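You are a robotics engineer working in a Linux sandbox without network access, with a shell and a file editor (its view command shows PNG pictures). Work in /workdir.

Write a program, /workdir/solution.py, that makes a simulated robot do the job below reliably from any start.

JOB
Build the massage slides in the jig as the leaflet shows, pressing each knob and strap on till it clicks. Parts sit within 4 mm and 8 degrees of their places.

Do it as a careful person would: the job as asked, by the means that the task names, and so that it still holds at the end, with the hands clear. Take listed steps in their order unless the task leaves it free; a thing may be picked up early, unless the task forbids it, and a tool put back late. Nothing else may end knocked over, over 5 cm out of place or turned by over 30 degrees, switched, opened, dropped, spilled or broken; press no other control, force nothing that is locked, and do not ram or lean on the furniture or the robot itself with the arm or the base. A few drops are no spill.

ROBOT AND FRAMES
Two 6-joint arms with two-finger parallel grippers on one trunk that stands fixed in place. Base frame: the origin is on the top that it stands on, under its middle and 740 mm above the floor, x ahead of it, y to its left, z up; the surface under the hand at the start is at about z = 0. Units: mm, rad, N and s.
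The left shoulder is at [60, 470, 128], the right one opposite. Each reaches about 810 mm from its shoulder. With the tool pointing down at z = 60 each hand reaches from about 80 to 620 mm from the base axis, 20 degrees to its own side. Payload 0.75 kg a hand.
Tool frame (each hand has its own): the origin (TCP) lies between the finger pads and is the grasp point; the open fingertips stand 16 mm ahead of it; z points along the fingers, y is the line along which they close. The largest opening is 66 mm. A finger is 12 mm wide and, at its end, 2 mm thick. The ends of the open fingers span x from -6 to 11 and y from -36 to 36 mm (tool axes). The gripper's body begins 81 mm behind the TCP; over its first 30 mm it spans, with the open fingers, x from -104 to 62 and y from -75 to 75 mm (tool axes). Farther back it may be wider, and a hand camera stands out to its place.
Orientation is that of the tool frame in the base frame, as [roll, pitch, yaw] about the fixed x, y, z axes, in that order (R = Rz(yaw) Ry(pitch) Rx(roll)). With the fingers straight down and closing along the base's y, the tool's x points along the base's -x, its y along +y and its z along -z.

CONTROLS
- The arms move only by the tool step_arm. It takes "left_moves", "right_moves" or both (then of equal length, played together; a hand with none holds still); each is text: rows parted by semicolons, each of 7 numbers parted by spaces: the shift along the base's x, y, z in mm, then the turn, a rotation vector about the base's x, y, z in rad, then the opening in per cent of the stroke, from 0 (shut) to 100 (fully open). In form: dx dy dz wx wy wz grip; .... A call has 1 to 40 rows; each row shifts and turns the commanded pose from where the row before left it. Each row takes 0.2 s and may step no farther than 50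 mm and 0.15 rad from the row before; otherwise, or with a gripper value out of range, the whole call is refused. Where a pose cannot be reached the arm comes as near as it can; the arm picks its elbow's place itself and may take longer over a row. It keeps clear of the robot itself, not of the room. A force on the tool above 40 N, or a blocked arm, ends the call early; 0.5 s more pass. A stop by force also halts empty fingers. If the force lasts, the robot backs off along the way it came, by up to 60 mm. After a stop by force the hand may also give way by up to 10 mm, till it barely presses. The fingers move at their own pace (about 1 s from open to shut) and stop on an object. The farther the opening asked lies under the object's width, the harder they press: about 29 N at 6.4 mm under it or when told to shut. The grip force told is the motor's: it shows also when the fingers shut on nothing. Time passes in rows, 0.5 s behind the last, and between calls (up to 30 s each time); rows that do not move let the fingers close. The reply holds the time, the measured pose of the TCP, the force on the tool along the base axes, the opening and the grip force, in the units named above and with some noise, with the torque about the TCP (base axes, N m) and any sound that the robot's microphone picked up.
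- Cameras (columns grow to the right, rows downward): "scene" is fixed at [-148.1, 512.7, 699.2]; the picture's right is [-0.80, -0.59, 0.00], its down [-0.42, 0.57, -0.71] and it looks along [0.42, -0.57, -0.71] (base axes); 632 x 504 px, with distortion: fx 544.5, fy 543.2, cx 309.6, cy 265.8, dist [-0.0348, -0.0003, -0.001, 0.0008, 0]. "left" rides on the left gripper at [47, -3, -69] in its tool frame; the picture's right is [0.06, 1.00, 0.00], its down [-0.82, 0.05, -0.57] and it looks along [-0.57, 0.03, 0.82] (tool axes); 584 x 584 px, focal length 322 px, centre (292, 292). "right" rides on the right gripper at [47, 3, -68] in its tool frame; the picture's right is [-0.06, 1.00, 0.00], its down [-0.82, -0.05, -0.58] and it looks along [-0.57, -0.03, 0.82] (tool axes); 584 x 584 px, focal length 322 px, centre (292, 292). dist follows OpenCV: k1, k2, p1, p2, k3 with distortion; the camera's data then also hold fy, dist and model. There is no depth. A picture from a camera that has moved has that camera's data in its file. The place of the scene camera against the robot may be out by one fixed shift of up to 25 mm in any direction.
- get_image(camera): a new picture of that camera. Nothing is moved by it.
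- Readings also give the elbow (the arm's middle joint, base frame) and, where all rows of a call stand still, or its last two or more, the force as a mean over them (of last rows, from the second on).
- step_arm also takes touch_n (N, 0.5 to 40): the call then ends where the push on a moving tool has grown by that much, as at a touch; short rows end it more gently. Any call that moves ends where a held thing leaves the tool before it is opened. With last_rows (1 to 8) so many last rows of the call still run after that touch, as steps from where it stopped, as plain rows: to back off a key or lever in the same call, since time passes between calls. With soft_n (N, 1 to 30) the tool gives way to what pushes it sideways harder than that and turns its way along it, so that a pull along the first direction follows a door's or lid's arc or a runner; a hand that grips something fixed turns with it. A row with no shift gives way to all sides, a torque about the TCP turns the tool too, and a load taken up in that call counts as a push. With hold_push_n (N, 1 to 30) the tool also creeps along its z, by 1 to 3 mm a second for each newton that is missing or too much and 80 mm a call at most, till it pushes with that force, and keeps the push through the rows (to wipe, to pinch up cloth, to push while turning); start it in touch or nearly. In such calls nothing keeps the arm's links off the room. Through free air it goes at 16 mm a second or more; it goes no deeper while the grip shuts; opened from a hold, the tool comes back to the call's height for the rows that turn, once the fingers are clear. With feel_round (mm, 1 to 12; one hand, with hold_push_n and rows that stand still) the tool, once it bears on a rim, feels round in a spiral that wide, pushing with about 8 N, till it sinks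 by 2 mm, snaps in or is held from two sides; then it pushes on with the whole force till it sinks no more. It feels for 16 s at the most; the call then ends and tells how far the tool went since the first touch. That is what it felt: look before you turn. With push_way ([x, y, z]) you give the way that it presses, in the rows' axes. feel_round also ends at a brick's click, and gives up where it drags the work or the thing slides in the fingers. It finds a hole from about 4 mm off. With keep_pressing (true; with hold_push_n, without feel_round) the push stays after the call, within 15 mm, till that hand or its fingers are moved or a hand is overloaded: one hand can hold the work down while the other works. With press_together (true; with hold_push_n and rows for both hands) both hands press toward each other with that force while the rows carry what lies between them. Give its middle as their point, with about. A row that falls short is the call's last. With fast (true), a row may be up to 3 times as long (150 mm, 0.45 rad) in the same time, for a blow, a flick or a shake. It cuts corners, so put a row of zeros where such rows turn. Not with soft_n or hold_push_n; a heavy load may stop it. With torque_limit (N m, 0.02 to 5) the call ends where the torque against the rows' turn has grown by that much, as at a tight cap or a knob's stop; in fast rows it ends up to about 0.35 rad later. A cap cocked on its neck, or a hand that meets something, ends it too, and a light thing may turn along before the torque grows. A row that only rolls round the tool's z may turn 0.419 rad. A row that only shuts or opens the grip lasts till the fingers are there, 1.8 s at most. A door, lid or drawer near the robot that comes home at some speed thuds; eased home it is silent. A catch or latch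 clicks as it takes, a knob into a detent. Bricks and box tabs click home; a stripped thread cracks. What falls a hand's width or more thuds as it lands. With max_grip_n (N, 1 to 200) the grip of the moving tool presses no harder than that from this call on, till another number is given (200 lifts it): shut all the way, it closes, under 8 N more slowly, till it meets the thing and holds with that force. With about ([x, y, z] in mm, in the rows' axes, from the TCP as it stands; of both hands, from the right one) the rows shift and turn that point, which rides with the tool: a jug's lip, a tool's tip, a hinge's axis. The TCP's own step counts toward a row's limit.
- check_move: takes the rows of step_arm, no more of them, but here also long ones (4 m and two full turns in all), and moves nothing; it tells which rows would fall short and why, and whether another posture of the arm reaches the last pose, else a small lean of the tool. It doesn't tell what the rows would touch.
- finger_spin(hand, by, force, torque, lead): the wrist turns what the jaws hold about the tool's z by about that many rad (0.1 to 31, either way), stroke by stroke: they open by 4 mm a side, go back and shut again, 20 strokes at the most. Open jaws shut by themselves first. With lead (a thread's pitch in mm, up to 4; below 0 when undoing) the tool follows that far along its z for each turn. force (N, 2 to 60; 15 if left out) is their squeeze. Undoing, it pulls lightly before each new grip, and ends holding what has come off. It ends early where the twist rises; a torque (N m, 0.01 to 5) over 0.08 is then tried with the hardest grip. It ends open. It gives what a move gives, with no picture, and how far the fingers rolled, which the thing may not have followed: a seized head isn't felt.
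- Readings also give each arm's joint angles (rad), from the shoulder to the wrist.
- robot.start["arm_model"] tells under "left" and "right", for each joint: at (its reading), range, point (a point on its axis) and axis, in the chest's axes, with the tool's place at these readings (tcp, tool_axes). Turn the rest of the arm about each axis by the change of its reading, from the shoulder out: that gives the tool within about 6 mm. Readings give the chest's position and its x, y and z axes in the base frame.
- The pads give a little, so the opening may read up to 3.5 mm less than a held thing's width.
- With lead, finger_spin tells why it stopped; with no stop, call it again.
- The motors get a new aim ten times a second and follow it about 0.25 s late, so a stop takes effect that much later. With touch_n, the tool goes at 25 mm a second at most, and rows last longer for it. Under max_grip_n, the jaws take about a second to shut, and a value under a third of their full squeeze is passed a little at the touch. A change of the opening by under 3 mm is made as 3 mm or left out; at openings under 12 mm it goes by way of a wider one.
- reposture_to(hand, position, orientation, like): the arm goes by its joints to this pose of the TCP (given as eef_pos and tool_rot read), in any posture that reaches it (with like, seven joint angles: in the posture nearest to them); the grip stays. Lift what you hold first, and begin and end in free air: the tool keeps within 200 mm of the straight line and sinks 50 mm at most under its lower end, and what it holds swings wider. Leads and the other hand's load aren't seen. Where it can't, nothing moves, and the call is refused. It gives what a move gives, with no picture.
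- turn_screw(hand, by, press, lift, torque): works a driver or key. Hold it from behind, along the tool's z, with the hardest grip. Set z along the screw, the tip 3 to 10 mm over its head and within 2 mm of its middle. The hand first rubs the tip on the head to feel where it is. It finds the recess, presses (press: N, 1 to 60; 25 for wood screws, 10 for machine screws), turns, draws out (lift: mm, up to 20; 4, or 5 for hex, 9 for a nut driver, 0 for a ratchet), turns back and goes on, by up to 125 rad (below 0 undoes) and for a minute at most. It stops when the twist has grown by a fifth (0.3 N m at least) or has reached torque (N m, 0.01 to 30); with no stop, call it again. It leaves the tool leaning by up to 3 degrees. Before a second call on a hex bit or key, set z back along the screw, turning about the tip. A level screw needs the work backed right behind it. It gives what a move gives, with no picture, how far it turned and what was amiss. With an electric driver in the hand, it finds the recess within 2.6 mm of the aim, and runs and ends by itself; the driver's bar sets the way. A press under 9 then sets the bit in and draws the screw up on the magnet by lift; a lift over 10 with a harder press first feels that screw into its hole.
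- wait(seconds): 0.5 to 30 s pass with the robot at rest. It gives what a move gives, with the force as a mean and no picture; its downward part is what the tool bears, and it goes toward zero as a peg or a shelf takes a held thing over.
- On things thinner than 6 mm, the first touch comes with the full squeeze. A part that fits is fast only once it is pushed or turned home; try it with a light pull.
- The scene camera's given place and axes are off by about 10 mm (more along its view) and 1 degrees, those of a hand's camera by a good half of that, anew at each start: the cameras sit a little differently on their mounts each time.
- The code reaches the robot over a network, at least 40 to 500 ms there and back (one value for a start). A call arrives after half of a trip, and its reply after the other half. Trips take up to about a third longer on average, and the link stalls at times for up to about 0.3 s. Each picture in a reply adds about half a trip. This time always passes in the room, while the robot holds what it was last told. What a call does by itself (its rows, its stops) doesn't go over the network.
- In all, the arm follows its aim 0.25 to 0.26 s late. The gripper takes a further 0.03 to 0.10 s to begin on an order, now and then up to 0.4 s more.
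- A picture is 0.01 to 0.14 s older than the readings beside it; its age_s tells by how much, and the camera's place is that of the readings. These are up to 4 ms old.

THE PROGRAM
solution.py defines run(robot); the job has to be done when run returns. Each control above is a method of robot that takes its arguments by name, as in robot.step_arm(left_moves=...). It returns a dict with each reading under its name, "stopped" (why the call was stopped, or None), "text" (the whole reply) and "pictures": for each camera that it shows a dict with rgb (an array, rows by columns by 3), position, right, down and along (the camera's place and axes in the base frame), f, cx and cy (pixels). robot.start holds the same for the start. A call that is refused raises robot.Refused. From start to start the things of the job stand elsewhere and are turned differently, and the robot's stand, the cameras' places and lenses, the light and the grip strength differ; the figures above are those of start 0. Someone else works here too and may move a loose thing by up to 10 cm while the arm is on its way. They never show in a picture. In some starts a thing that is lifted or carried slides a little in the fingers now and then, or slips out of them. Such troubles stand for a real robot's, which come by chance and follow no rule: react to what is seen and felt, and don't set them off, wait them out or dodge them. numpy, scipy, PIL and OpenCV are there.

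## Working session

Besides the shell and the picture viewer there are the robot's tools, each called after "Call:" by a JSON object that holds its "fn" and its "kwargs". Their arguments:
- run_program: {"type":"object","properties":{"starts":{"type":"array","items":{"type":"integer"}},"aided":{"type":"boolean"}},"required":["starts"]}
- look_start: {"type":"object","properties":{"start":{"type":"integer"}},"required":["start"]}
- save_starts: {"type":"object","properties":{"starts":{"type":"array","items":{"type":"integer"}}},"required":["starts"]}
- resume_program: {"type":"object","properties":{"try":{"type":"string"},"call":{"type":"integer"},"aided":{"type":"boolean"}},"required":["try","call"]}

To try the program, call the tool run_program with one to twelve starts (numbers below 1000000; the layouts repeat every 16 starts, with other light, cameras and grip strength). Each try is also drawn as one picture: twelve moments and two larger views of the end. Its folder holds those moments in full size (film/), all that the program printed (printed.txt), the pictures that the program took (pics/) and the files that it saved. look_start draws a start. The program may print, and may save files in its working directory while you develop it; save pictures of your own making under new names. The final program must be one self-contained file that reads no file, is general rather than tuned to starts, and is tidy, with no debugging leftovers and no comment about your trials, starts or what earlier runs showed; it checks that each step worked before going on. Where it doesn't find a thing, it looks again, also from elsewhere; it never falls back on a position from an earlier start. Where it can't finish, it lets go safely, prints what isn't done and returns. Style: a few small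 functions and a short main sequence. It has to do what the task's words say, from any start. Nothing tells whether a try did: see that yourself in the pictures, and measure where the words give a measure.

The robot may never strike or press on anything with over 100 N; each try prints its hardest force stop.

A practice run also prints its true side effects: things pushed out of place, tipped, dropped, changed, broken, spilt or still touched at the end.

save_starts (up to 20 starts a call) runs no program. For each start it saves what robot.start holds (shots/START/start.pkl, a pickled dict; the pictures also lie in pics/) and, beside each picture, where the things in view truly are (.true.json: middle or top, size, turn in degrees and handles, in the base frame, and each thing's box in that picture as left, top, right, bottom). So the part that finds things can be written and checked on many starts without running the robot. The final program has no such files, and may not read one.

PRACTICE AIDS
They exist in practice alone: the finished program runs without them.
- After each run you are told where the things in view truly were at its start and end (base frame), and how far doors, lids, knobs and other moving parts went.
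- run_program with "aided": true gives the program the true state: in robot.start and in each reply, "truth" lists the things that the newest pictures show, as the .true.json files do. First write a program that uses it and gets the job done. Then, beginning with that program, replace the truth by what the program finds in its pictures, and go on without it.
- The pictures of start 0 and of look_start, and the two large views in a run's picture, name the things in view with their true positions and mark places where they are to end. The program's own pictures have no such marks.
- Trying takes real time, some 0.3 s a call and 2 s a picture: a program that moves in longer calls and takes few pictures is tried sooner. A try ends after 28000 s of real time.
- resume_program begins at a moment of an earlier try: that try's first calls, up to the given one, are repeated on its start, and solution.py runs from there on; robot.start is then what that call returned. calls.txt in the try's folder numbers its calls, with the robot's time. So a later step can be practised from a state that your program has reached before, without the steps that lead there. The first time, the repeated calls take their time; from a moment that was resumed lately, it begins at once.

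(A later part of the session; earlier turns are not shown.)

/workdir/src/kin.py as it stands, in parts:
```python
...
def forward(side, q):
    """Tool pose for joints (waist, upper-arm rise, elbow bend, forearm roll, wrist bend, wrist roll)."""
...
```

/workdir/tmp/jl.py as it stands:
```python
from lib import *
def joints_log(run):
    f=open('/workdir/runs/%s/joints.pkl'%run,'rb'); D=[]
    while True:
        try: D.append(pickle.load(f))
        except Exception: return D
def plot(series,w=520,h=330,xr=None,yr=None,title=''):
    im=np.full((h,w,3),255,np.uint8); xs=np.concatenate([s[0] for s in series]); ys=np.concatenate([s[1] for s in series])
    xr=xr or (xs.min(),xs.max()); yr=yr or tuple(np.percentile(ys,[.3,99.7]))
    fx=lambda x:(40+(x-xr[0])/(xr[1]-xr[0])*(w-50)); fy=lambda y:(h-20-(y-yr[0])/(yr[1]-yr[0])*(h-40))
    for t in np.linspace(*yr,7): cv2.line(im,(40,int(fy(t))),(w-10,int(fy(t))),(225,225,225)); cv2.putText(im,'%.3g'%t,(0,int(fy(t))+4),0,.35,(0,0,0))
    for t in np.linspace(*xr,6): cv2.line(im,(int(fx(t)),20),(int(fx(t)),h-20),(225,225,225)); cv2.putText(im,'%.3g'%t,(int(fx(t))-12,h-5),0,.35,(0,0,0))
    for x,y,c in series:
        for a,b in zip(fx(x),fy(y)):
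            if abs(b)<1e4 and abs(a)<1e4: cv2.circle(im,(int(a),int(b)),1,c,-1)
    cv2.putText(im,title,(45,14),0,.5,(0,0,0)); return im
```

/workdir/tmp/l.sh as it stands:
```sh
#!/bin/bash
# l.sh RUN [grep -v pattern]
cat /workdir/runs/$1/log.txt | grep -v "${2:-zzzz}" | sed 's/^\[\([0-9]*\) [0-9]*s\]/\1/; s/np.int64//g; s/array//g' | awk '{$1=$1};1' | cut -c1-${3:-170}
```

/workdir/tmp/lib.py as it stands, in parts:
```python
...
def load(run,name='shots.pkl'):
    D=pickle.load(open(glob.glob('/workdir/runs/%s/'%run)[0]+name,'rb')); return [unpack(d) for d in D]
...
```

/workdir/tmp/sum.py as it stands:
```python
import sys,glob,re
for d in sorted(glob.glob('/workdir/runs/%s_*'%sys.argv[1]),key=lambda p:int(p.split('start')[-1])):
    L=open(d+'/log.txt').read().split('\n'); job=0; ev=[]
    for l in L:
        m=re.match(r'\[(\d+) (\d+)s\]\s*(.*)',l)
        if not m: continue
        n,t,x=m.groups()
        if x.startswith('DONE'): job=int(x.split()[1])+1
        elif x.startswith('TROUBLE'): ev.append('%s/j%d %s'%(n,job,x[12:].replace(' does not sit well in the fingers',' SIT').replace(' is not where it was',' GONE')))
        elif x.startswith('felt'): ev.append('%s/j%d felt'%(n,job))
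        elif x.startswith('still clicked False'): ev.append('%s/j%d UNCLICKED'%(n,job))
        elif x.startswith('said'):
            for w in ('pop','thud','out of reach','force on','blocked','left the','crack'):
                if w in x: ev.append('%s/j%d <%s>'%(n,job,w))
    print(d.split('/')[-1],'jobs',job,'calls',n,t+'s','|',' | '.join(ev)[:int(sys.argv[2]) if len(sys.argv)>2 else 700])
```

Call:
{"fn": "run_program", "kwargs": {"starts": [13,17,18,19,20,22,23,24,26,27,28,30], "aided": true}}

```text
start 13: the program ran to its end; ended at 1428 s after 707 calls; force stops 0; side effects: massage left strap is still touched; picture: runs/020_start13/film.png
truly, at the start (base frame, mm): left-foot massage sole middle [179.0, 201.0, 15.0], turned 115.0 degrees; right-foot massage sole middle [372.0, -615.0, 15.0], turned -50.0 degrees; large red knob middle [258.0, -9.0, 12.0], turned -79.0 degrees; ribbed green knob middle [305.0, 0.0, 11.0], turned -79.0 degrees; small white knob middle [249.0, 38.0, 11.0], turned -79.0 degrees; ribbed green knob middle [202.0, 28.0, 11.0], turned -79.0 degrees; large red knob middle [164.0, -28.0, 12.0], turned -79.0 degrees; ribbed green knob middle [211.0, -19.0, 11.0], turned -79.0 degrees; large red knob middle [296.0, 47.0, 12.0], turned -79.0 degrees; small white knob middle [155.0, 19.0, 11.0], turned -79.0 degrees; sandal strap middle [407.0, 192.0, 26.0], turned -124.0 degrees; large red knob middle [372.0, -434.0, 12.0], turned -96.0 degrees; ribbed green knob middle [281.0, -377.0, 11.0], turned -96.0 degrees; small white knob middle [276.0, -425.0, 11.0], turned -96.0 degrees; ribbed green knob middle [329.0, -382.0, 11.0], turned -96.0 degrees; large red knob middle [324.0, -429.0, 12.0], turned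 -96.0 degrees
truly, at the end (base frame, mm): left-foot massage sole middle [321.0, -145.0, 24.0], turned -90.0 degrees; right-foot massage sole middle [321.0, -257.0, 24.0], turned -90.0 degrees; large red knob middle [364.0, -162.0, 39.0], turned -93.0 degrees; ribbed green knob middle [364.0, -128.0, 39.0], turned -94.0 degrees; ribbed green knob middle [263.0, -145.0, 39.0], turned -124.0 degrees; large red knob middle [227.0, -145.0, 39.0], turned -94.0 degrees; ribbed green knob middle [330.0, -141.0, 39.0], turned -124.0 degrees; large red knob middle [405.0, -161.0, 39.0], turned -63.0 degrees; small white knob middle [297.0, -149.0, 38.0], turned -109.0 degrees; sandal strap middle [142.0, -230.0, 112.0], turned 50.0 degrees; ribbed green knob middle [263.0, -256.0, 39.0], turned -65.0 degrees; small white knob middle [297.0, -253.0, 38.0], turned -66.0 degrees; ribbed green knob middle [330.0, -261.0, 39.0], turned -80.0 degrees; large red knob middle [227.0, -256.0, 39.0], turned -51.0 degrees; ribbed green knob middle [364.0, -274.0, 39.0], turned -65.0 degrees; large red knob middle [405.0, -241.0, 39.0], turned -80.0 degrees
Refused('it found no way there; nothing moved')

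start 17: the program ran to its end; ended at 1556 s after 779 calls; force stops 0; side effects: none; picture: runs/020_start17/film.png
truly, at the start (base frame, mm): left-foot massage sole middle [266.0, 386.0, 15.0], turned -58.0 degrees; right-foot massage sole middle [249.0, -486.0, 15.0], turned 162.0 degrees; large red knob middle [245.0, 142.0, 12.0], turned -77.0 degrees; ribbed green knob middle [292.0, 153.0, 11.0], turned -77.0 degrees; small white knob middle [235.0, 189.0, 11.0], turned -77.0 degrees; ribbed green knob middle [188.0, 179.0, 11.0], turned -77.0 degrees; ribbed green knob middle [199.0, 132.0, 11.0], turned -77.0 degrees; large red knob middle [282.0, 200.0, 12.0], turned -77.0 degrees; sandal strap middle [567.0, 186.0, 26.0], turned 121.0 degrees; large red knob middle [312.0, -289.0, 12.0], turned -95.0 degrees; ribbed green knob middle [220.0, -232.0, 11.0], turned -95.0 degrees; small white knob middle [216.0, -280.0, 11.0], turned -95.0 degrees; ribbed green knob middle [268.0, -236.0, 11.0], turned -95.0 degrees; large red knob middle [264.0, -284.0, 12.0], turned -95.0 degrees; ribbed green knob middle [316.0, -241.0, 11.0], turned -95.0 degrees; large red knob middle [364.0, -245.0, 12.0], turned -95.0 degrees
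truly, at the end (base frame, mm): left-foot massage sole middle [321.0, 5.0, 24.0], turned -90.0 degrees; right-foot massage sole middle [321.0, -106.0, 24.0], turned -90.0 degrees; small white knob middle [401.0, 23.0, 38.0], turned -138.0 degrees; ribbed green knob middle [263.0, 5.0, 39.0], turned -47.0 degrees; large red knob middle [227.0, 5.0, 39.0], turned -78.0 degrees; ribbed green knob middle [330.0, 9.0, 39.0], turned -63.0 degrees; large red knob middle [405.0, -11.0, 39.0], turned -62.0 degrees; small white knob middle [297.0, 1.0, 38.0], turned -32.0 degrees; sandal strap middle [362.0, 5.0, 53.0], turned -90.0 degrees; ribbed green knob middle [263.0, -107.0, 39.0], turned -111.0 degrees; small white knob middle [297.0, -102.0, 38.0], turned -95.0 degrees; ribbed green knob middle [330.0, -110.0, 39.0], turned -81.0 degrees; large red knob middle [227.0, -107.0, 39.0], turned -80.0 degrees; large red knob middle [405.0, -90.0, 39.0], turned -95.0 degrees; small white knob middle [402.0, -124.0, 38.0], turned -80.0 degrees; sandal strap middle [362.0, -106.0, 53.0], turned 91.0 degrees
all done

start 18: the program ran to its end; ended at 1635 s after 798 calls; force stops 0; side effects: none; picture: runs/020_start18/film.png
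truly, at the start (base frame, mm): left-foot massage sole middle [125.0, 228.0, 15.0], turned -100.0 degrees; right-foot massage sole middle [333.0, -581.0, 15.0], turned -84.0 degrees; large red knob middle [326.0, 44.0, 12.0], turned -92.0 degrees; ribbed green knob middle [374.0, 43.0, 11.0], turned -92.0 degrees; small white knob middle [327.0, 92.0, 11.0], turned -92.0 degrees; ribbed green knob middle [279.0, 94.0, 11.0], turned -92.0 degrees; large red knob middle [230.0, 47.0, 12.0], turned -92.0 degrees; ribbed green knob middle [278.0, 46.0, 11.0], turned -92.0 degrees; large red knob middle [375.0, 91.0, 12.0], turned -92.0 degrees; small white knob middle [231.0, 95.0, 11.0], turned -92.0 degrees; sandal strap middle [447.0, 292.0, 26.0], turned -124.0 degrees; large red knob middle [301.0, -387.0, 12.0], turned -86.0 degrees; ribbed green knob middle [202.0, -346.0, 11.0], turned -86.0 degrees; small white knob middle [205.0, -394.0, 11.0], turned -86.0 degrees; ribbed green knob middle [250.0, -343.0, 11.0], turned -86.0 degrees; large red knob middle [253.0, -391.0, 12.0], turned -86.0 degrees
truly, at the end (base frame, mm): left-foot massage sole middle [321.0, -93.0, 24.0], turned -90.0 degrees; right-foot massage sole middle [320.0, -205.0, 24.0], turned -90.0 degrees; small white knob middle [401.0, -75.0, 38.0], turned -73.0 degrees; ribbed green knob middle [330.0, -89.0, 39.0], turned -134.0 degrees; large red knob middle [227.0, -93.0, 39.0], turned -106.0 degrees; ribbed green knob middle [263.0, -93.0, 39.0], turned 90.0 degrees; large red knob middle [405.0, -109.0, 39.0], turned -61.0 degrees; small white knob middle [297.0, -97.0, 38.0], turned -135.0 degrees; sandal strap middle [362.0, -93.0, 53.0], turned -90.0 degrees; ribbed green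 knob middle [262.0, -205.0, 39.0], turned -85.0 degrees; small white knob middle [296.0, -201.0, 38.0], turned -70.0 degrees; ribbed green knob middle [329.0, -209.0, 39.0], turned -71.0 degrees; large red knob middle [226.0, -205.0, 39.0], turned -44.0 degrees; sandal strap middle [361.0, -205.0, 53.0], turned 90.0 degrees; heart charm middle [264.0, 515.0, 15.0], turned -110.0 degrees; star charm middle [316.0, 515.0, 15.0], turned -65.0 degrees
all done

start 19: the program ran to its end; ended at 1760 s after 767 calls; force stops 0; side effects: none; picture: runs/020_start19/film.png
truly, at the start (base frame, mm): left-foot massage sole middle [203.0, 292.0, 15.0], turned -95.0 degrees; right-foot massage sole middle [431.0, -547.0, 15.0], turned 68.0 degrees; large red knob middle [206.0, 79.0, 12.0], turned -78.0 degrees; ribbed green knob middle [253.0, 89.0, 11.0], turned -78.0 degrees; small white knob middle [197.0, 126.0, 11.0], turned -78.0 degrees; ribbed green knob middle [150.0, 116.0, 11.0], turned -78.0 degrees; large red knob middle [112.0, 60.0, 12.0], turned -78.0 degrees; ribbed green knob middle [159.0, 69.0, 11.0], turned -78.0 degrees; large red knob middle [244.0, 136.0, 12.0], turned -78.0 degrees; small white knob middle [103.0, 107.0, 11.0], turned -78.0 degrees; sandal strap middle [553.0, 210.0, 26.0], turned 172.0 degrees; large red knob middle [292.0, -357.0, 12.0], turned -69.0 degrees; ribbed green knob middle [185.0, -347.0, 11.0], turned -69.0 degrees; small white knob middle [202.0, -392.0, 11.0], turned -69.0 degrees; large red knob middle [247.0, -375.0, 12.0], turned -69.0 degrees; ribbed green knob middle [274.0, -313.0, 11.0], turned -69.0 degrees
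truly, at the end (base frame, mm): left-foot massage sole middle [321.0, -45.0, 24.0], turned -90.0 degrees; right-foot massage sole middle [321.0, -157.0, 24.0], turned -90.0 degrees; large red knob middle [363.0, -62.0, 39.0], turned -109.0 degrees; ribbed green knob middle [364.0, -28.0, 39.0], turned -94.0 degrees; ribbed green knob middle [263.0, -44.0, 39.0], turned -50.0 degrees; large red knob middle [227.0, -44.0, 39.0], turned -50.0 degrees; ribbed green knob middle [330.0, -41.0, 39.0], turned -139.0 degrees; small white knob middle [296.0, -49.0, 38.0], turned 57.0 degrees; sandal strap middle [362.0, -45.0, 53.0], turned 90.0 degrees; large red knob middle [364.0, -140.0, 39.0], turned -54.0 degrees; ribbed green knob middle [263.0, -157.0, 39.0], turned -67.0 degrees; small white knob middle [297.0, -153.0, 38.0], turned -55.0 degrees; ribbed green knob middle [330.0, -161.0, 39.0], turned -69.0 degrees; large red knob middle [227.0, -157.0, 39.0], turned -39.0 degrees; ribbed green knob middle [364.0, -174.0, 39.0], turned -55.0 degrees; sandal strap middle [362.0, -157.0, 53.0], turned 90.0 degrees
all done

start 20: the program ran to its end; ended at 1534 s after 787 calls; force stops 0; side effects: none; picture: runs/020_start20/film.png
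truly, at the start (base frame, mm): left-foot massage sole middle [264.0, 293.0, 15.0], turned -111.0 degrees; right-foot massage sole middle [402.0, -578.0, 15.0], turned -35.0 degrees; large red knob middle [262.0, 77.0, 12.0], turned -97.0 degrees; ribbed green knob middle [310.0, 71.0, 11.0], turned -97.0 degrees; small white knob middle [268.0, 125.0, 11.0], turned -97.0 degrees; ribbed green knob middle [220.0, 130.0, 11.0], turned -97.0 degrees; large red knob middle [167.0, 88.0, 12.0], turned -97.0 degrees; ribbed green knob middle [214.0, 83.0, 11.0], turned -97.0 degrees; large red knob middle [315.0, 119.0, 12.0], turned -97.0 degrees; small white knob middle [172.0, 136.0, 11.0], turned -97.0 degrees; sandal strap middle [480.0, 116.0, 26.0], turned 69.0 degrees; large red knob middle [280.0, -358.0, 12.0], turned -98.0 degrees; small white knob middle [185.0, -345.0, 11.0], turned -98.0 degrees; ribbed green knob middle [239.0, -304.0, 11.0], turned -98.0 degrees; large red knob middle [232.0, -351.0, 12.0], turned -98.0 degrees; ribbed green knob middle [286.0, -310.0, 11.0], turned -98.0 degrees
truly, at the end (base frame, mm): left-foot massage sole middle [320.0, -43.0, 24.0], turned -90.0 degrees; right-foot massage sole middle [319.0, -157.0, 24.0], turned -91.0 degrees; large red knob middle [363.0, -60.0, 39.0], turned -112.0 degrees; ribbed green knob middle [363.0, -26.0, 39.0], turned -108.0 degrees; small white knob middle [400.0, -25.0, 38.0], turned -96.0 degrees; ribbed green knob middle [329.0, -39.0, 39.0], turned -80.0 degrees; large red knob middle [226.0, -43.0, 39.0], turned -95.0 degrees; ribbed green knob middle [262.0, -43.0, 39.0], turned -66.0 degrees; large red knob middle [404.0, -59.0, 39.0], turned -127.0 degrees; small white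 knob middle [296.0, -47.0, 38.0], turned 130.0 degrees; sandal strap middle [361.0, -43.0, 53.0], turned 91.0 degrees; large red knob middle [362.0, -140.0, 39.0], turned -83.0 degrees; ribbed green knob middle [261.0, -156.0, 39.0], turned -98.0 degrees; small white knob middle [295.0, -152.0, 38.0], turned -98.0 degrees; ribbed green knob middle [328.0, -161.0, 39.0], turned -98.0 degrees; large red knob middle [225.0, -156.0, 39.0], turned -68.0 degrees
all done

start 22: the program ran to its end; ended at 1398 s after 786 calls; force stops 0; side effects: none; picture: runs/020_start22/film.png
truly, at the start (base frame, mm): left-foot massage sole middle [386.0, 217.0, 15.0], turned -34.0 degrees; right-foot massage sole middle [245.0, -644.0, 15.0], turned 79.0 degrees; large red knob middle [299.0, -21.0, 12.0], turned -88.0 degrees; ribbed green knob middle [347.0, -18.0, 11.0], turned -88.0 degrees; small white knob middle [297.0, 27.0, 11.0], turned -88.0 degrees; ribbed green knob middle [249.0, 25.0, 11.0], turned -88.0 degrees; large red knob middle [203.0, -25.0, 12.0], turned -88.0 degrees; ribbed green knob middle [251.0, -23.0, 11.0], turned -88.0 degrees; large red knob middle [345.0, 30.0, 12.0], turned -88.0 degrees; small white knob middle [201.0, 23.0, 11.0], turned -88.0 degrees; sandal strap middle [571.0, 166.0, 26.0], turned 156.0 degrees; large red knob middle [343.0, -422.0, 12.0], turned -83.0 degrees; ribbed green knob middle [242.0, -386.0, 11.0], turned -83.0 degrees; small white knob middle [247.0, -434.0, 11.0], turned -83.0 degrees; ribbed green knob middle [289.0, -380.0, 11.0], turned -83.0 degrees; large red knob middle [295.0, -428.0, 12.0], turned -83.0 degrees
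truly, at the end (base frame, mm): left-foot massage sole middle [319.0, -145.0, 24.0], turned -90.0 degrees; right-foot massage sole middle [321.0, -255.0, 24.0], turned -90.0 degrees; small white knob middle [399.0, -127.0, 38.0], turned -90.0 degrees; ribbed green knob middle [328.0, -141.0, 39.0], turned -117.0 degrees; large red knob middle [225.0, -145.0, 39.0], turned -103.0 degrees; ribbed green knob middle [261.0, -145.0, 39.0], turned -102.0 degrees; large red knob middle [403.0, -161.0, 39.0], turned 32.0 degrees; small white knob middle [295.0, -149.0, 38.0], turned -118.0 degrees; sandal strap middle [360.0, -145.0, 53.0], turned -90.0 degrees; ribbed green knob middle [263.0, -255.0, 39.0], turned -53.0 degrees; small white knob middle [297.0, -251.0, 38.0], turned -53.0 degrees; ribbed green knob middle [330.0, -259.0, 39.0], turned -68.0 degrees; large red knob middle [227.0, -255.0, 39.0], turned -54.0 degrees; large red knob middle [405.0, -239.0, 39.0], turned -69.0 degrees; sandal strap middle [362.0, -255.0, 53.0], turned 90.0 degrees; right knob tray middle [316.0, -401.0, 4.0], turned -83.0 degrees
all done

start 23: the program ran to its end; ended at 1604 s after 776 calls; force stops 0; side effects: none; picture: runs/020_start23/film.png
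truly, at the start (base frame, mm): left-foot massage sole middle [263.0, 324.0, 15.0], turned -98.0 degrees; right-foot massage sole middle [331.0, -553.0, 15.0], turned 9.0 degrees; large red knob middle [371.0, 120.0, 12.0], turned -99.0 degrees; ribbed green knob middle [418.0, 112.0, 11.0], turned -99.0 degrees; small white knob middle [379.0, 167.0, 11.0], turned -99.0 degrees; ribbed green knob middle [331.0, 175.0, 11.0], turned -99.0 degrees; large red knob middle [276.0, 135.0, 12.0], turned -99.0 degrees; ribbed green knob middle [323.0, 128.0, 11.0], turned -99.0 degrees; large red knob middle [426.0, 159.0, 12.0], turned -99.0 degrees; small white knob middle [284.0, 183.0, 11.0], turned -99.0 degrees; sandal strap middle [548.0, 177.0, 26.0], turned -1.0 degrees; large red knob middle [297.0, -332.0, 12.0], turned -92.0 degrees; ribbed green knob middle [203.0, -281.0, 11.0], turned -92.0 degrees; small white knob middle [201.0, -329.0, 11.0], turned -92.0 degrees; ribbed green knob middle [251.0, -283.0, 11.0], turned -92.0 degrees; large red knob middle [249.0, -331.0, 12.0], turned -92.0 degrees
truly, at the end (base frame, mm): left-foot massage sole middle [320.0, -43.0, 24.0], turned -90.0 degrees; right-foot massage sole middle [320.0, -155.0, 24.0], turned -90.0 degrees; large red knob middle [363.0, -60.0, 39.0], turned -114.0 degrees; ribbed green knob middle [363.0, -26.0, 39.0], turned -143.0 degrees; small white knob middle [400.0, -24.0, 38.0], turned -98.0 degrees; ribbed green knob middle [329.0, -39.0, 39.0], turned -114.0 degrees; large red knob middle [226.0, -44.0, 39.0], turned -110.0 degrees; ribbed green knob middle [262.0, -44.0, 39.0], turned -84.0 degrees; large red knob middle [404.0, -58.0, 39.0], turned -99.0 degrees; small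 white knob middle [296.0, -47.0, 38.0], turned 157.0 degrees; sandal strap middle [361.0, -43.0, 53.0], turned -89.0 degrees; large red knob middle [363.0, -138.0, 39.0], turned -77.0 degrees; ribbed green knob middle [262.0, -155.0, 39.0], turned -107.0 degrees; small white knob middle [296.0, -151.0, 38.0], turned -92.0 degrees; ribbed green knob middle [329.0, -159.0, 39.0], turned -93.0 degrees; large red knob middle [226.0, -155.0, 39.0], turned -77.0 degrees
all done

start 24: the program ran to its end; ended at 1678 s after 711 calls; force stops 0; side effects: none; picture: runs/020_start24/film.png
truly, at the start (base frame, mm): left-foot massage sole middle [514.0, 287.0, 15.0], turned 89.0 degrees; right-foot massage sole middle [364.0, -564.0, 15.0], turned -15.0 degrees; large red knob middle [260.0, 78.0, 12.0], turned -99.0 degrees; ribbed green knob middle [308.0, 70.0, 11.0], turned -99.0 degrees; small white knob middle [268.0, 125.0, 11.0], turned -99.0 degrees; ribbed green knob middle [221.0, 133.0, 11.0], turned -99.0 degrees; large red knob middle [166.0, 94.0, 12.0], turned -99.0 degrees; ribbed green knob middle [213.0, 86.0, 11.0], turned -99.0 degrees; large red knob middle [316.0, 118.0, 12.0], turned -99.0 degrees; small white knob middle [173.0, 141.0, 11.0], turned -99.0 degrees; sandal strap middle [431.0, 94.0, 26.0], turned 118.0 degrees; large red knob middle [312.0, -328.0, 12.0], turned -88.0 degrees; ribbed green knob middle [214.0, -284.0, 11.0], turned -88.0 degrees; small white knob middle [216.0, -332.0, 11.0], turned -88.0 degrees; ribbed green knob middle [262.0, -282.0, 11.0], turned -88.0 degrees; large red knob middle [264.0, -330.0, 12.0], turned -88.0 degrees
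truly, at the end (base frame, mm): left-foot massage sole middle [321.0, -45.0, 24.0], turned -90.0 degrees; right-foot massage sole middle [321.0, -156.0, 24.0], turned -90.0 degrees; large red knob middle [365.0, -61.0, 39.0], turned -97.0 degrees; small white knob middle [401.0, -26.0, 38.0], turned -97.0 degrees; ribbed green knob middle [330.0, -40.0, 39.0], turned -97.0 degrees; large red knob middle [227.0, -45.0, 39.0], turned -96.0 degrees; ribbed green knob middle [263.0, -45.0, 39.0], turned -67.0 degrees; large red knob middle [406.0, -60.0, 39.0], turned -129.0 degrees; small white knob middle [297.0, -49.0, 38.0], turned -67.0 degrees; sandal strap middle [362.0, -44.0, 53.0], turned 91.0 degrees; ribbed green knob middle [263.0, -156.0, 39.0], turned -101.0 degrees; small white knob middle [297.0, -152.0, 38.0], turned -86.0 degrees; ribbed green knob middle [330.0, -160.0, 39.0], turned -86.0 degrees; large red knob middle [227.0, -155.0, 39.0], turned -72.0 degrees; ribbed green knob middle [364.0, -173.0, 39.0], turned -87.0 degrees; large red knob middle [405.0, -140.0, 39.0], turned -87.0 degrees
all done

start 26: the program ran to its end; ended at 1532 s after 810 calls; force stops 0; side effects: none; picture: runs/020_start26/film.png
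truly, at the start (base frame, mm): left-foot massage sole middle [234.0, 324.0, 15.0], turned -169.0 degrees; right-foot massage sole middle [347.0, -460.0, 15.0], turned 96.0 degrees; large red knob middle [327.0, 74.0, 12.0], turned -90.0 degrees; ribbed green knob middle [375.0, 74.0, 11.0], turned -90.0 degrees; small white knob middle [327.0, 122.0, 11.0], turned -90.0 degrees; ribbed green knob middle [279.0, 122.0, 11.0], turned -90.0 degrees; large red knob middle [231.0, 75.0, 12.0], turned -90.0 degrees; ribbed green knob middle [279.0, 74.0, 11.0], turned -90.0 degrees; large red knob middle [375.0, 122.0, 12.0], turned -90.0 degrees; small white knob middle [231.0, 123.0, 11.0], turned -90.0 degrees; sandal strap middle [462.0, 232.0, 26.0], turned 179.0 degrees; large red knob middle [283.0, -322.0, 12.0], turned -86.0 degrees; ribbed green knob middle [184.0, -280.0, 11.0], turned -86.0 degrees; small white knob middle [188.0, -328.0, 11.0], turned -86.0 degrees; ribbed green knob middle [232.0, -277.0, 11.0], turned -86.0 degrees; large red knob middle [235.0, -325.0, 12.0], turned -86.0 degrees
truly, at the end (base frame, mm): left-foot massage sole middle [321.0, -44.0, 24.0], turned -90.0 degrees; right-foot massage sole middle [321.0, -155.0, 24.0], turned -90.0 degrees; large red knob middle [364.0, -61.0, 39.0], turned -93.0 degrees; ribbed green knob middle [330.0, -40.0, 39.0], turned -91.0 degrees; large red knob middle [227.0, -44.0, 39.0], turned -92.0 degrees; ribbed green knob middle [263.0, -44.0, 39.0], turned -66.0 degrees; small white knob middle [297.0, -48.0, 38.0], turned -77.0 degrees; sandal strap middle [362.0, -44.0, 53.0], turned -90.0 degrees; ribbed green knob middle [263.0, -155.0, 39.0], turned -104.0 degrees; small white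 knob middle [297.0, -151.0, 38.0], turned -88.0 degrees; ribbed green knob middle [330.0, -159.0, 39.0], turned -89.0 degrees; large red knob middle [227.0, -155.0, 39.0], turned -73.0 degrees; ribbed green knob middle [364.0, -173.0, 39.0], turned -89.0 degrees; sandal strap middle [362.0, -156.0, 53.0], turned -91.0 degrees; orange left-foot toddler slide middle [300.0, -875.0, 24.0], turned 93.0 degrees; right knob tray middle [257.0, -300.0, 4.0], turned -86.0 degrees
all done

start 27: the program ran to its end; ended at 1713 s after 726 calls; force stops 0; side effects: none; picture: runs/020_start27/film.png
truly, at the start (base frame, mm): left-foot massage sole middle [235.0, 293.0, 15.0], turned -79.0 degrees; right-foot massage sole middle [332.0, -589.0, 15.0], turned -18.0 degrees; large red knob middle [316.0, 103.0, 12.0], turned -87.0 degrees; ribbed green knob middle [364.0, 105.0, 11.0], turned -87.0 degrees; small white knob middle [313.0, 151.0, 11.0], turned -87.0 degrees; ribbed green knob middle [265.0, 148.0, 11.0], turned -87.0 degrees; ribbed green knob middle [268.0, 100.0, 11.0], turned -87.0 degrees; large red knob middle [361.0, 153.0, 12.0], turned -87.0 degrees; sandal strap middle [460.0, 242.0, 26.0], turned 92.0 degrees; large red knob middle [305.0, -361.0, 12.0], turned -81.0 degrees; ribbed green knob middle [202.0, -329.0, 11.0], turned -81.0 degrees; small white knob middle [210.0, -376.0, 11.0], turned -81.0 degrees; ribbed green knob middle [250.0, -321.0, 11.0], turned -81.0 degrees; large red knob middle [257.0, -368.0, 12.0], turned -81.0 degrees; ribbed green knob middle [297.0, -313.0, 11.0], turned -81.0 degrees; large red knob middle [344.0, -305.0, 12.0], turned -81.0 degrees
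truly, at the end (base frame, mm): left-foot massage sole middle [321.0, -45.0, 24.0], turned -90.0 degrees; right-foot massage sole middle [321.0, -156.0, 24.0], turned -90.0 degrees; large red knob middle [364.0, -62.0, 39.0], turned -86.0 degrees; small white knob middle [401.0, -27.0, 38.0], turned -71.0 degrees; ribbed green knob middle [330.0, -41.0, 39.0], turned -86.0 degrees; large red knob middle [227.0, -45.0, 39.0], turned -102.0 degrees; ribbed green knob middle [263.0, -45.0, 39.0], turned -72.0 degrees; small white knob middle [297.0, -49.0, 38.0], turned -70.0 degrees; sandal strap middle [362.0, -45.0, 53.0], turned -90.0 degrees; ribbed green knob middle [263.0, -157.0, 39.0], turned -81.0 degrees; small white knob middle [297.0, -153.0, 38.0], turned -65.0 degrees; ribbed green knob middle [330.0, -160.0, 39.0], turned -65.0 degrees; ribbed green knob middle [365.0, -173.0, 39.0], turned -66.0 degrees; sandal strap middle [362.0, -156.0, 53.0], turned -90.0 degrees; orange left-foot toddler slide middle [300.0, -875.0, 24.0], turned 93.0 degrees; right knob tray middle [276.0, -341.0, 4.0], turned -81.0 degrees
all done

start 28: the program ran to its end; ended at 416 s after 117 calls; force stops 0; side effects: none; picture: runs/020_start28/film.png
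truly, at the start (base frame, mm): left-foot massage sole middle [327.0, 230.0, 15.0], turned 47.0 degrees; right-foot massage sole middle [183.0, -601.0, 15.0], turned -81.0 degrees; large red knob middle [378.0, -3.0, 12.0], turned -93.0 degrees; ribbed green knob middle [426.0, -5.0, 11.0], turned -93.0 degrees; small white knob middle [380.0, 45.0, 11.0], turned -93.0 degrees; ribbed green knob middle [332.0, 48.0, 11.0], turned -93.0 degrees; large red knob middle [282.0, 2.0, 12.0], turned -93.0 degrees; ribbed green knob middle [330.0, 0.0, 11.0], turned -93.0 degrees; large red knob middle [428.0, 43.0, 12.0], turned -93.0 degrees; small white knob middle [284.0, 50.0, 11.0], turned -93.0 degrees; sandal strap middle [558.0, 98.0, 26.0], turned -71.0 degrees; large red knob middle [319.0, -424.0, 12.0], turned -95.0 degrees; ribbed green knob middle [228.0, -368.0, 11.0], turned -95.0 degrees; small white knob middle [224.0, -416.0, 11.0], turned -95.0 degrees; ribbed green knob middle [276.0, -372.0, 11.0], turned -95.0 degrees; large red knob middle [272.0, -420.0, 12.0], turned -95.0 degrees
truly, at the end (base frame, mm): left-foot massage sole middle [327.0, 230.0, 15.0], turned 47.0 degrees; right-foot massage sole middle [183.0, -601.0, 15.0], turned -81.0 degrees; large red knob middle [378.0, -3.0, 12.0], turned -93.0 degrees; ribbed green knob middle [426.0, -5.0, 11.0], turned -93.0 degrees; small white knob middle [380.0, 45.0, 11.0], turned -93.0 degrees; ribbed green knob middle [332.0, 48.0, 11.0], turned -93.0 degrees; large red knob middle [282.0, 2.0, 12.0], turned -93.0 degrees; ribbed green knob middle [330.0, 0.0, 11.0], turned -93.0 degrees; large red knob middle [428.0, 43.0, 12.0], turned -93.0 degrees; small white knob middle [284.0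, 50.0, 11.0], turned -93.0 degrees; sandal strap middle [558.0, 98.0, 26.0], turned -71.0 degrees; large red knob middle [319.0, -424.0, 12.0], turned -95.0 degrees; ribbed green knob middle [228.0, -368.0, 11.0], turned -95.0 degrees; small white knob middle [224.0, -416.0, 11.0], turned -95.0 degrees; ribbed green knob middle [276.0, -372.0, 11.0], turned -95.0 degrees; large red knob middle [272.0, -420.0, 12.0], turned -95.0 degrees
Refused('it found no way there; nothing moved')

start 30: the program ran to its end; ended at 1404 s after 739 calls; force stops 0; side effects: none; picture: runs/020_start30/film.png
truly, at the start (base frame, mm): left-foot massage sole middle [409.0, 108.0, 15.0], turned -82.0 degrees; right-foot massage sole middle [205.0, -749.0, 15.0], turned -139.0 degrees; large red knob middle [330.0, -87.0, 12.0], turned -82.0 degrees; ribbed green knob middle [378.0, -80.0, 11.0], turned -82.0 degrees; small white knob middle [324.0, -39.0, 11.0], turned -82.0 degrees; ribbed green knob middle [276.0, -45.0, 11.0], turned -82.0 degrees; large red knob middle [235.0, -99.0, 12.0], turned -82.0 degrees; ribbed green knob middle [283.0, -93.0, 11.0], turned -82.0 degrees; large red knob middle [371.0, -33.0, 12.0], turned -82.0 degrees; small white knob middle [229.0, -51.0, 11.0], turned -82.0 degrees; sandal strap middle [561.0, -22.0, 26.0], turned 80.0 degrees; large red knob middle [319.0, -547.0, 12.0], turned -95.0 degrees; ribbed green knob middle [228.0, -490.0, 11.0], turned -95.0 degrees; small white knob middle [223.0, -538.0, 11.0], turned -95.0 degrees; ribbed green knob middle [275.0, -495.0, 11.0], turned -95.0 degrees; large red knob middle [271.0, -542.0, 12.0], turned -95.0 degrees
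truly, at the end (base frame, mm): left-foot massage sole middle [320.0, -245.0, 24.0], turned -90.0 degrees; right-foot massage sole middle [318.0, -355.0, 24.0], turned -90.0 degrees; large red knob middle [362.0, -262.0, 39.0], turned -113.0 degrees; ribbed green knob middle [363.0, -228.0, 39.0], turned -98.0 degrees; small white knob middle [400.0, -227.0, 38.0], turned -97.0 degrees; ribbed green knob middle [262.0, -245.0, 39.0], turned -98.0 degrees; large red knob middle [226.0, -245.0, 39.0], turned -82.0 degrees; ribbed green knob middle [329.0, -241.0, 39.0], turned -113.0 degrees; large red knob middle [403.0, -261.0, 39.0], turned -113.0 degrees; small white knob middle [296.0, -249.0, 38.0], turned -113.0 degrees; sandal strap middle [361.0, -245.0, 53.0], turned 90.0 degrees; ribbed green knob middle [261.0, -356.0, 39.0], turned -64.0 degrees; small white knob middle [294.0, -352.0, 38.0], turned -49.0 degrees; ribbed green knob middle [328.0, -359.0, 39.0], turned -65.0 degrees; large red knob middle [225.0, -356.0, 39.0], turned -49.0 degrees; large red knob middle [402.0, -339.0, 39.0], turned -80.0 degrees
all done
```

```bash
cd /workdir/tmp; python3 sum.py 020; ./l.sh 020_start13 down | tail -32 | cut -c1-250; ./l.sh 020_start28 down | tail -28 | cut -c1-250
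```

```text
020_start13 jobs 19 calls 706 927s | 706/j19 <out of reach>
020_start17 jobs 20 calls 779 1027s | 262/j6 felt | 264/j6 felt | 265/j6 red knob did not click | 296/j6 felt | 297/j6 felt | 298/j6 red knob did not click | 337/j6 felt | 627/j17 felt
020_start18 jobs 20 calls 798 1002s | 160/j2 felt | 271/j6 felt | 285/j7 <left the> | 285/j7 right arm was stopped | 305/j7 fingers shut beside the red knob | 327/j7 fingers shut beside the red knob | 453/j11 green knob has been moved | 492/j12 green knob has been moved | 516/j12 felt | 525/j13 green knob has been moved | 608/j16 white knob has been moved
020_start19 jobs 20 calls 767 1052s | 344/j8 felt | 729/j19 strap GONE
020_start20 jobs 20 calls 787 996s | 447/j13 fingers shut beside the green knob | 560/j16 felt | 561/j16 felt | 562/j16 white knob did not click | 688/j18 felt
020_start22 jobs 20 calls 786 928s | 609/j17 felt | 779/j19 felt
020_start23 jobs 20 calls 776 1008s | 86/j0 right sole GONE
020_start24 jobs 20 calls 711 1004s | 273/j6 felt
020_start26 jobs 20 calls 810 1013s | 211/j4 felt | 300/j7 felt | 417/j11 felt | 419/j11 felt | 420/j11 green knob did not click | 485/j12 felt | 519/j13 felt | 520/j13 felt | 521/j13 green knob did not click | 674/j17 felt
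020_start27 jobs 20 calls 726 1026s | 
020_start28 jobs 0 calls 116 429s | 87/j0 <out of reach> | 88/j0 right arm was stopped | 93/j0 <out of reach> | 94/j0 right arm was stopped | 99/j0 <out of reach> | 100/j0 right arm was stopped | 104/j0 <out of reach> | 105/j0 right arm was stopped | 110/j0 <out of reach> | 111/j0 right arm was stopped | 116/j0 <out of reach>
020_start30 jobs 20 calls 739 928s | 642/j18 felt | 643/j18 felt
install(bench, STEPS[i:])
~~~~~~~^^^^^^^^^^^^^^^^^^
File "solution.py", line 1351, in install
~~~~~~~~~~~~~~~^^^^^^^^^^^^
self.carry_over(pose, 35)
~~~~~~~~~~~~~~~^^^^^^^^^^
File "solution.py", line 1207, in carry_over
self.bench.go(self.arm, raised(pose, height) @ inv(self.held), 2.5, self.thing)
~~~~~~~~~~~~~^^^^^^^^^^^^^^^^^^^^^^^^^^^^^^^^^^^^^^^^^^^^^^^^^^^^^^^^^^^^^^^^^^
File "solution.py", line 967, in go
arm.run(route(arm, goal, balls, self.obstacles(load)), within)
~~~~~~~^^^^^^^^^^^^^^^^^^^^^^^^^^^^^^^^^^^^^^^^^^^^^^^^^^^^^^^
File "solution.py", line 554, in run
if not self.follow(path):
~~~~~~~~~~~^^^^^^
File "solution.py", line 516, in follow
done = self.send(aims)
File "solution.py", line 503, in send
self.take_aim()
~~~~~~~~~~~~~^^
File "solution.py", line 451, in take_aim
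self.read(self.robot.reposture_to(hand=self.side, position=position, orientation=orientation, like=like))
~~~~~~~~~~~~~~~~~~~~~~~^^^^^^^^^^^^^^^^^^^^^^^^^^^^^^^^^^^^^^^^^^^^^^^^^^^^^^^^^^^^^^^^^^^^^^^
File "solution.py", line 1367, in call
r = getattr(self._r, name)(**k); self.n += 1
~~~~~~~~~~~~^^
Refused: it found no way there; nothing moved

errand.take()
~~~~~~~~~~~^^
File "solution.py", line 1195, in take
arm.move(thing.pose @ local @ frame((0, 0, -22)), 2)
~~~~~~~~^^^^^^^^^^^^^^^^^^^^^^^^^^^^^^^^^^^^^^^^^^^^
File "solution.py", line 561, in move
self.run(self.line(self.pose, T), within)
~~~~~~~~^^^^^^^^^^^^^^^^^^^^^^^^^^^^^^^^^
File "solution.py", line 554, in run
if not self.follow(path):
~~~~~~~~~~~^^^^^^
File "solution.py", line 516, in follow
done = self.send(aims)
File "solution.py", line 503, in send
self.take_aim()
~~~~~~~~~~~~~^^
File "solution.py", line 451, in take_aim
self.read(self.robot.reposture_to(hand=self.side, position=position, orientation=orientation, like=like))
~~~~~~~~~~~~~~~~~~~~~~~^^^^^^^^^^^^^^^^^^^^^^^^^^^^^^^^^^^^^^^^^^^^^^^^^^^^^^^^^^^^^^^^^^^^^^^
File "solution.py", line 1367, in call
r = getattr(self._r, name)(**k); self.n += 1
~~~~~~~~~~~~^^
Refused: it found no way there; nothing moved
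```

```bash
cd /workdir/tmp; sed -i 's#| grep -v "${2:-zzzz}"#| grep "^\\[" | grep -v "${2:-zzzz}" | grep -v "Traceback\\|still clicked True"#' l.sh; ./l.sh 020_start13 down 260| tail -7 ; ./l.sh 020_start28 down 260| awk '$1>=79 && $1<=94'; python3 - <<'E'
from jl import *
for run,r in (('020_start13',(700,707)),('020_start28',(84,94))):
    for e in joints_log(run):
        if r[0]<=e['n']<=r[1]: print('  ',e['n'],e['rows'],'q',e['q'],'aim',e['aim'],forward(e['side'],e['q'])[:3,3],forward(e['side'],e['aim'])[:3,3],e['force'])
st=pickle.load(open('/workdir/shots/0/start.pkl','rb'))
print([ (j['range']) for j in st['arm_model']['right']['joints']] if 'joints' in st['arm_model']['right'] else st['arm_model']['right'])
E
```

```text
686 plan strap 0 cost inf inf grip ((0), (0)) to 1 [ 365.36 -142.91 29.77] -89.8
686 plan strap 700 cost 3.07 9.35 grip ((0), (51)) to 149 [ 110. -237.83 13. ] 60.0
693 lying strap 0.96 193 [ 2. -0.12 0.23 -0. -0. -0. ] truth (([-1.06, 1.45, 0.64]), 90)
701 gripped 3.5 [-3.2 4.1 0.6] [ 0.97 -0.88 -0.08 0. 0.01 -0. ]
703 slid? 1.0 1.0
703 held 1.0 [-0.47 0.67 -1.23 0.01 0. -0.02] [ -0.37 -37.08 25.9 ] open 3.5
706 said: ["left hand out of reach, approached as far as the arm can: row 1 (row 1: the arm would meet the robot's body; short by 7.0 mm and 0.052 rad)"]
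80 found red knob [379.09 -5.98 13.14] 0.73 57 truth (([-1.09, 2.98, -1.14]), 0)
80 found red knob [429.28 39.19 13.14] 0.71 55 truth (([-1.28, 3.81, -1.14]), 0)
80 found red knob [283.47 -2.53 13.14] 0.69 51 truth (([-1.47, 4.53, -1.14]), 0)
80 found green knob [427.33 -8.94 12.29] 1.0 71 truth (([-1.33, 3.94, -1.29]), 0)
80 found green knob [331.73 -3.94 12.29] 0.97 70 truth (([-1.73, 3.94, -1.29]), 0)
80 found green knob [334.35 43.21 12.29] 0.83 60 truth (([-2.35, 4.79, -1.29]), 0)
80 found white knob [286.32 46.49 12.04] 0.92 48 truth (([-2.32, 3.51, -1.04]), 0)
80 found white knob [381.98 41.5 12.04] 0.9 47 truth (([-1.98, 3.5 , -1.04]), 0)
80 hunt ['red knob', 'green knob', 'white knob'] [ 302.37 -408.53 2.35]
84 found red knob [ 370.14 -381.93 12.14] 1.0 78 truth None
84 found red knob [ 271.19 -421.6 12.14] 1.0 74 truth (([ 0.81, 1.6 , -0.14]), 0)
84 found red knob [ 318.98 -425.67 12.14] 1.0 74 truth (([ 0.02, 1.67, -0.14]), 0)
84 found green knob [ 227.3 -369.44 11.29] 1.0 72 truth (([ 0.7 , 1.44, -0.29]), 0)
84 found green knob [ 275.33 -373.66 11.29] 1.0 72 truth (([ 0.67, 1.66, -0.29]), 0)
84 found green knob [ 322.71 -377.89 11.29] 0.96 69 truth (([-46.71, 5.89, -0.29]), 0)
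84 found white knob [ 366.29 -429.67 11.05] 1.0 56 truth None
84 found white knob [ 223.28 -417.36 11.04] 1.0 52 truth (([ 0.72, 1.36, -0.04]), 0)
84 plan right sole 0 cost 0.25 0.15 grip ((1), (0)) to 1 [ 319.61 -257.22 32. ] -90.26
86 lying right sole 0.95 479 [ 0.01 0.68 -0.09 0. 0.01 0. ] truth (([0.65, 0.6 , 4.87]), 0)
87 said: ["right hand out of reach, approached as far as the arm can: row 3 (row 3: the arm would meet the robot's body; short by 13.0 mm and 0.0 rad)"]
88 TROUBLE the right arm was stopped
88 plan right sole 0 cost 0.26 0.15 grip ((1), (0)) to 1 [ 319.61 -257.22 32. ] -90.26
92 lying right sole 0.95 478 [-0.06 0.13 -0.05 0. -0. 0. ] truth (([0.53, 0.52, 4.91]), 0)
93 said: ["right hand out of reach, approached as far as the arm can: row 3 (row 3: the arm would meet the robot's body; short by 7.0 mm and 0.0 rad)"]
94 TROUBLE the right arm was stopped
94 plan right sole 0 cost 0.26 0.15 grip ((1), (0)) to 1 [ 319.61 -257.22 32. ] -90.26
   700 2 q [-0.82  1.16  1.88  0.5   0.3   2.5 ] aim [-0.81  1.15  1.87  0.52  0.29  2.49] [392.9 155.9  46.9] [398.2  153.28  47.78] [-4.1  5.4 -0.8]
   701 4 q [-0.82  1.16  1.87  0.5   0.31  2.51] aim [-0.81  1.15  1.87  0.52  0.29  2.49] [393.9 155.6  48.1] [398.2  153.28  47.78] [-3.2  4.1  0.6]
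   702 6 q [-0.82  1.23  1.82  0.35  0.44  2.65] aim [-0.81  1.26  1.81  0.36  0.42  2.65] [395.2 155.9  84.1] [400.04 152.78 102.43] [ 0.  -0.1 -5.5]
   704 90 q [-1.15  1.17  1.39  0.52  0.9   1.28] aim [-1.74  0.27  0.37  1.    1.22 -1.46] [336.3  42.4 183.8] [ 109.07 -197.54   69.59] [-2.7  7.3 -2.4]
   705 90 q [-1.66  0.38  0.4   0.9   1.25 -1.  ] aim [-1.74  0.27  0.37  1.    1.22 -1.46] [ 151.1 -184.6  116.3] [ 109.07 -197.54   69.59] [ 1.9 14.9 -0.9]
   706 90 q [-1.66  0.37  0.38  0.9   1.26 -1.01] aim [-1.74  0.27  0.37  1.    1.22 -1.46] [ 149.9 -185.4  116. ] [ 109.07 -197.54   69.59] [ 2.7 17.  -2.1]
   85 37 q [-1.04  1.91  2.4   0.01  1.08 -1.24] aim [-1.04  1.93  2.4   0.01  1.08 -1.24] [ 144.2 -609.5   75.2] [ 144.92 -610.65   79.22] [ 3.  -4.7  0. ]
   87 4 q [-1.04  1.88  2.43  0.01  1.02 -1.24] aim [-1.04  1.84  2.46  0.02  0.95 -1.24] [ 144.7 -611.4   64.7] [ 145.37 -610.09   48.65] [-1.3  0.2  3.8]
   89 5 q [-1.04  1.91  2.41  0.01  1.08 -1.23] aim [-1.04  1.92  2.39  0.02  1.08 -1.23] [ 143.4 -607.3   73.7] [ 146.95 -611.26   80.1 ] [-0.1 -2.2 -6.2]
   90 2 q [-1.04  1.91  2.41  0.01  1.08 -1.23] aim [-1.04  1.92  2.39  0.02  1.08 -1.23] [ 143.5 -607.5   74. ] [ 146.53 -611.52   80.1 ] [-0.3 -2.1 -4.7]
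   91 2 q [-1.04  1.91  2.4   0.02  1.08 -1.24] aim [-1.04  1.93  2.39  0.02  1.08 -1.24] [ 145.5 -609.3   76.1] [ 147.95 -613.11   82.31] [ 1.3 -0.5 -5.1]
   93 5 q [-1.05  1.89  2.43  0.02  1.02 -1.25] aim [-1.04  1.84  2.46  0.02  0.94 -1.23] [ 145.7 -610.8   64.8] [ 146.32 -610.9    49.51] [-0.5  0.8  3.8]
{'at': [1.04458, 0.20926, 0.0, 1.14005, 0.00122, 1.80415, 1.04301], 'range': [[-3.05433, 3.05433], [-1.81514, 1.22173], [0.0, 0.0], [0.03491, 3.10669], [-3.05433, 3.05433], [-1.8326, 2.19911], [-3.05433, 3.05433]], 'point': [[60.0, -470.0, -48.0], [60.0, -470.0, 0.0], [60.0, -470.0, 0.0], [120.6, -365.7, 281.1], [218.6, -197.0, 325.1], [267.6, -112.7, 347.0], [266.8, -113.7, 242.3]], 'axis': [[0.0, 0.0, 1.0], [-0.8647, 0.5023, 0.0], [0.0, 0.0, 0.0], [-0.8647, 0.5023, 0.0], [0.49, 0.8436, 0.2197], [-0.8648, 0.5021, 0.0012], [-0.007, -0.0097, -0.9999]], 'slides': [False, False, False, False, False, False, False], 'tcp': [266.2, -114.6, 147.3], 'tool_axes': [[-1.0, -0.001, 0.0062], [-0.001, 1.0, -0.0097], [-0.0062, -0.0097, -0.9999]]}
```

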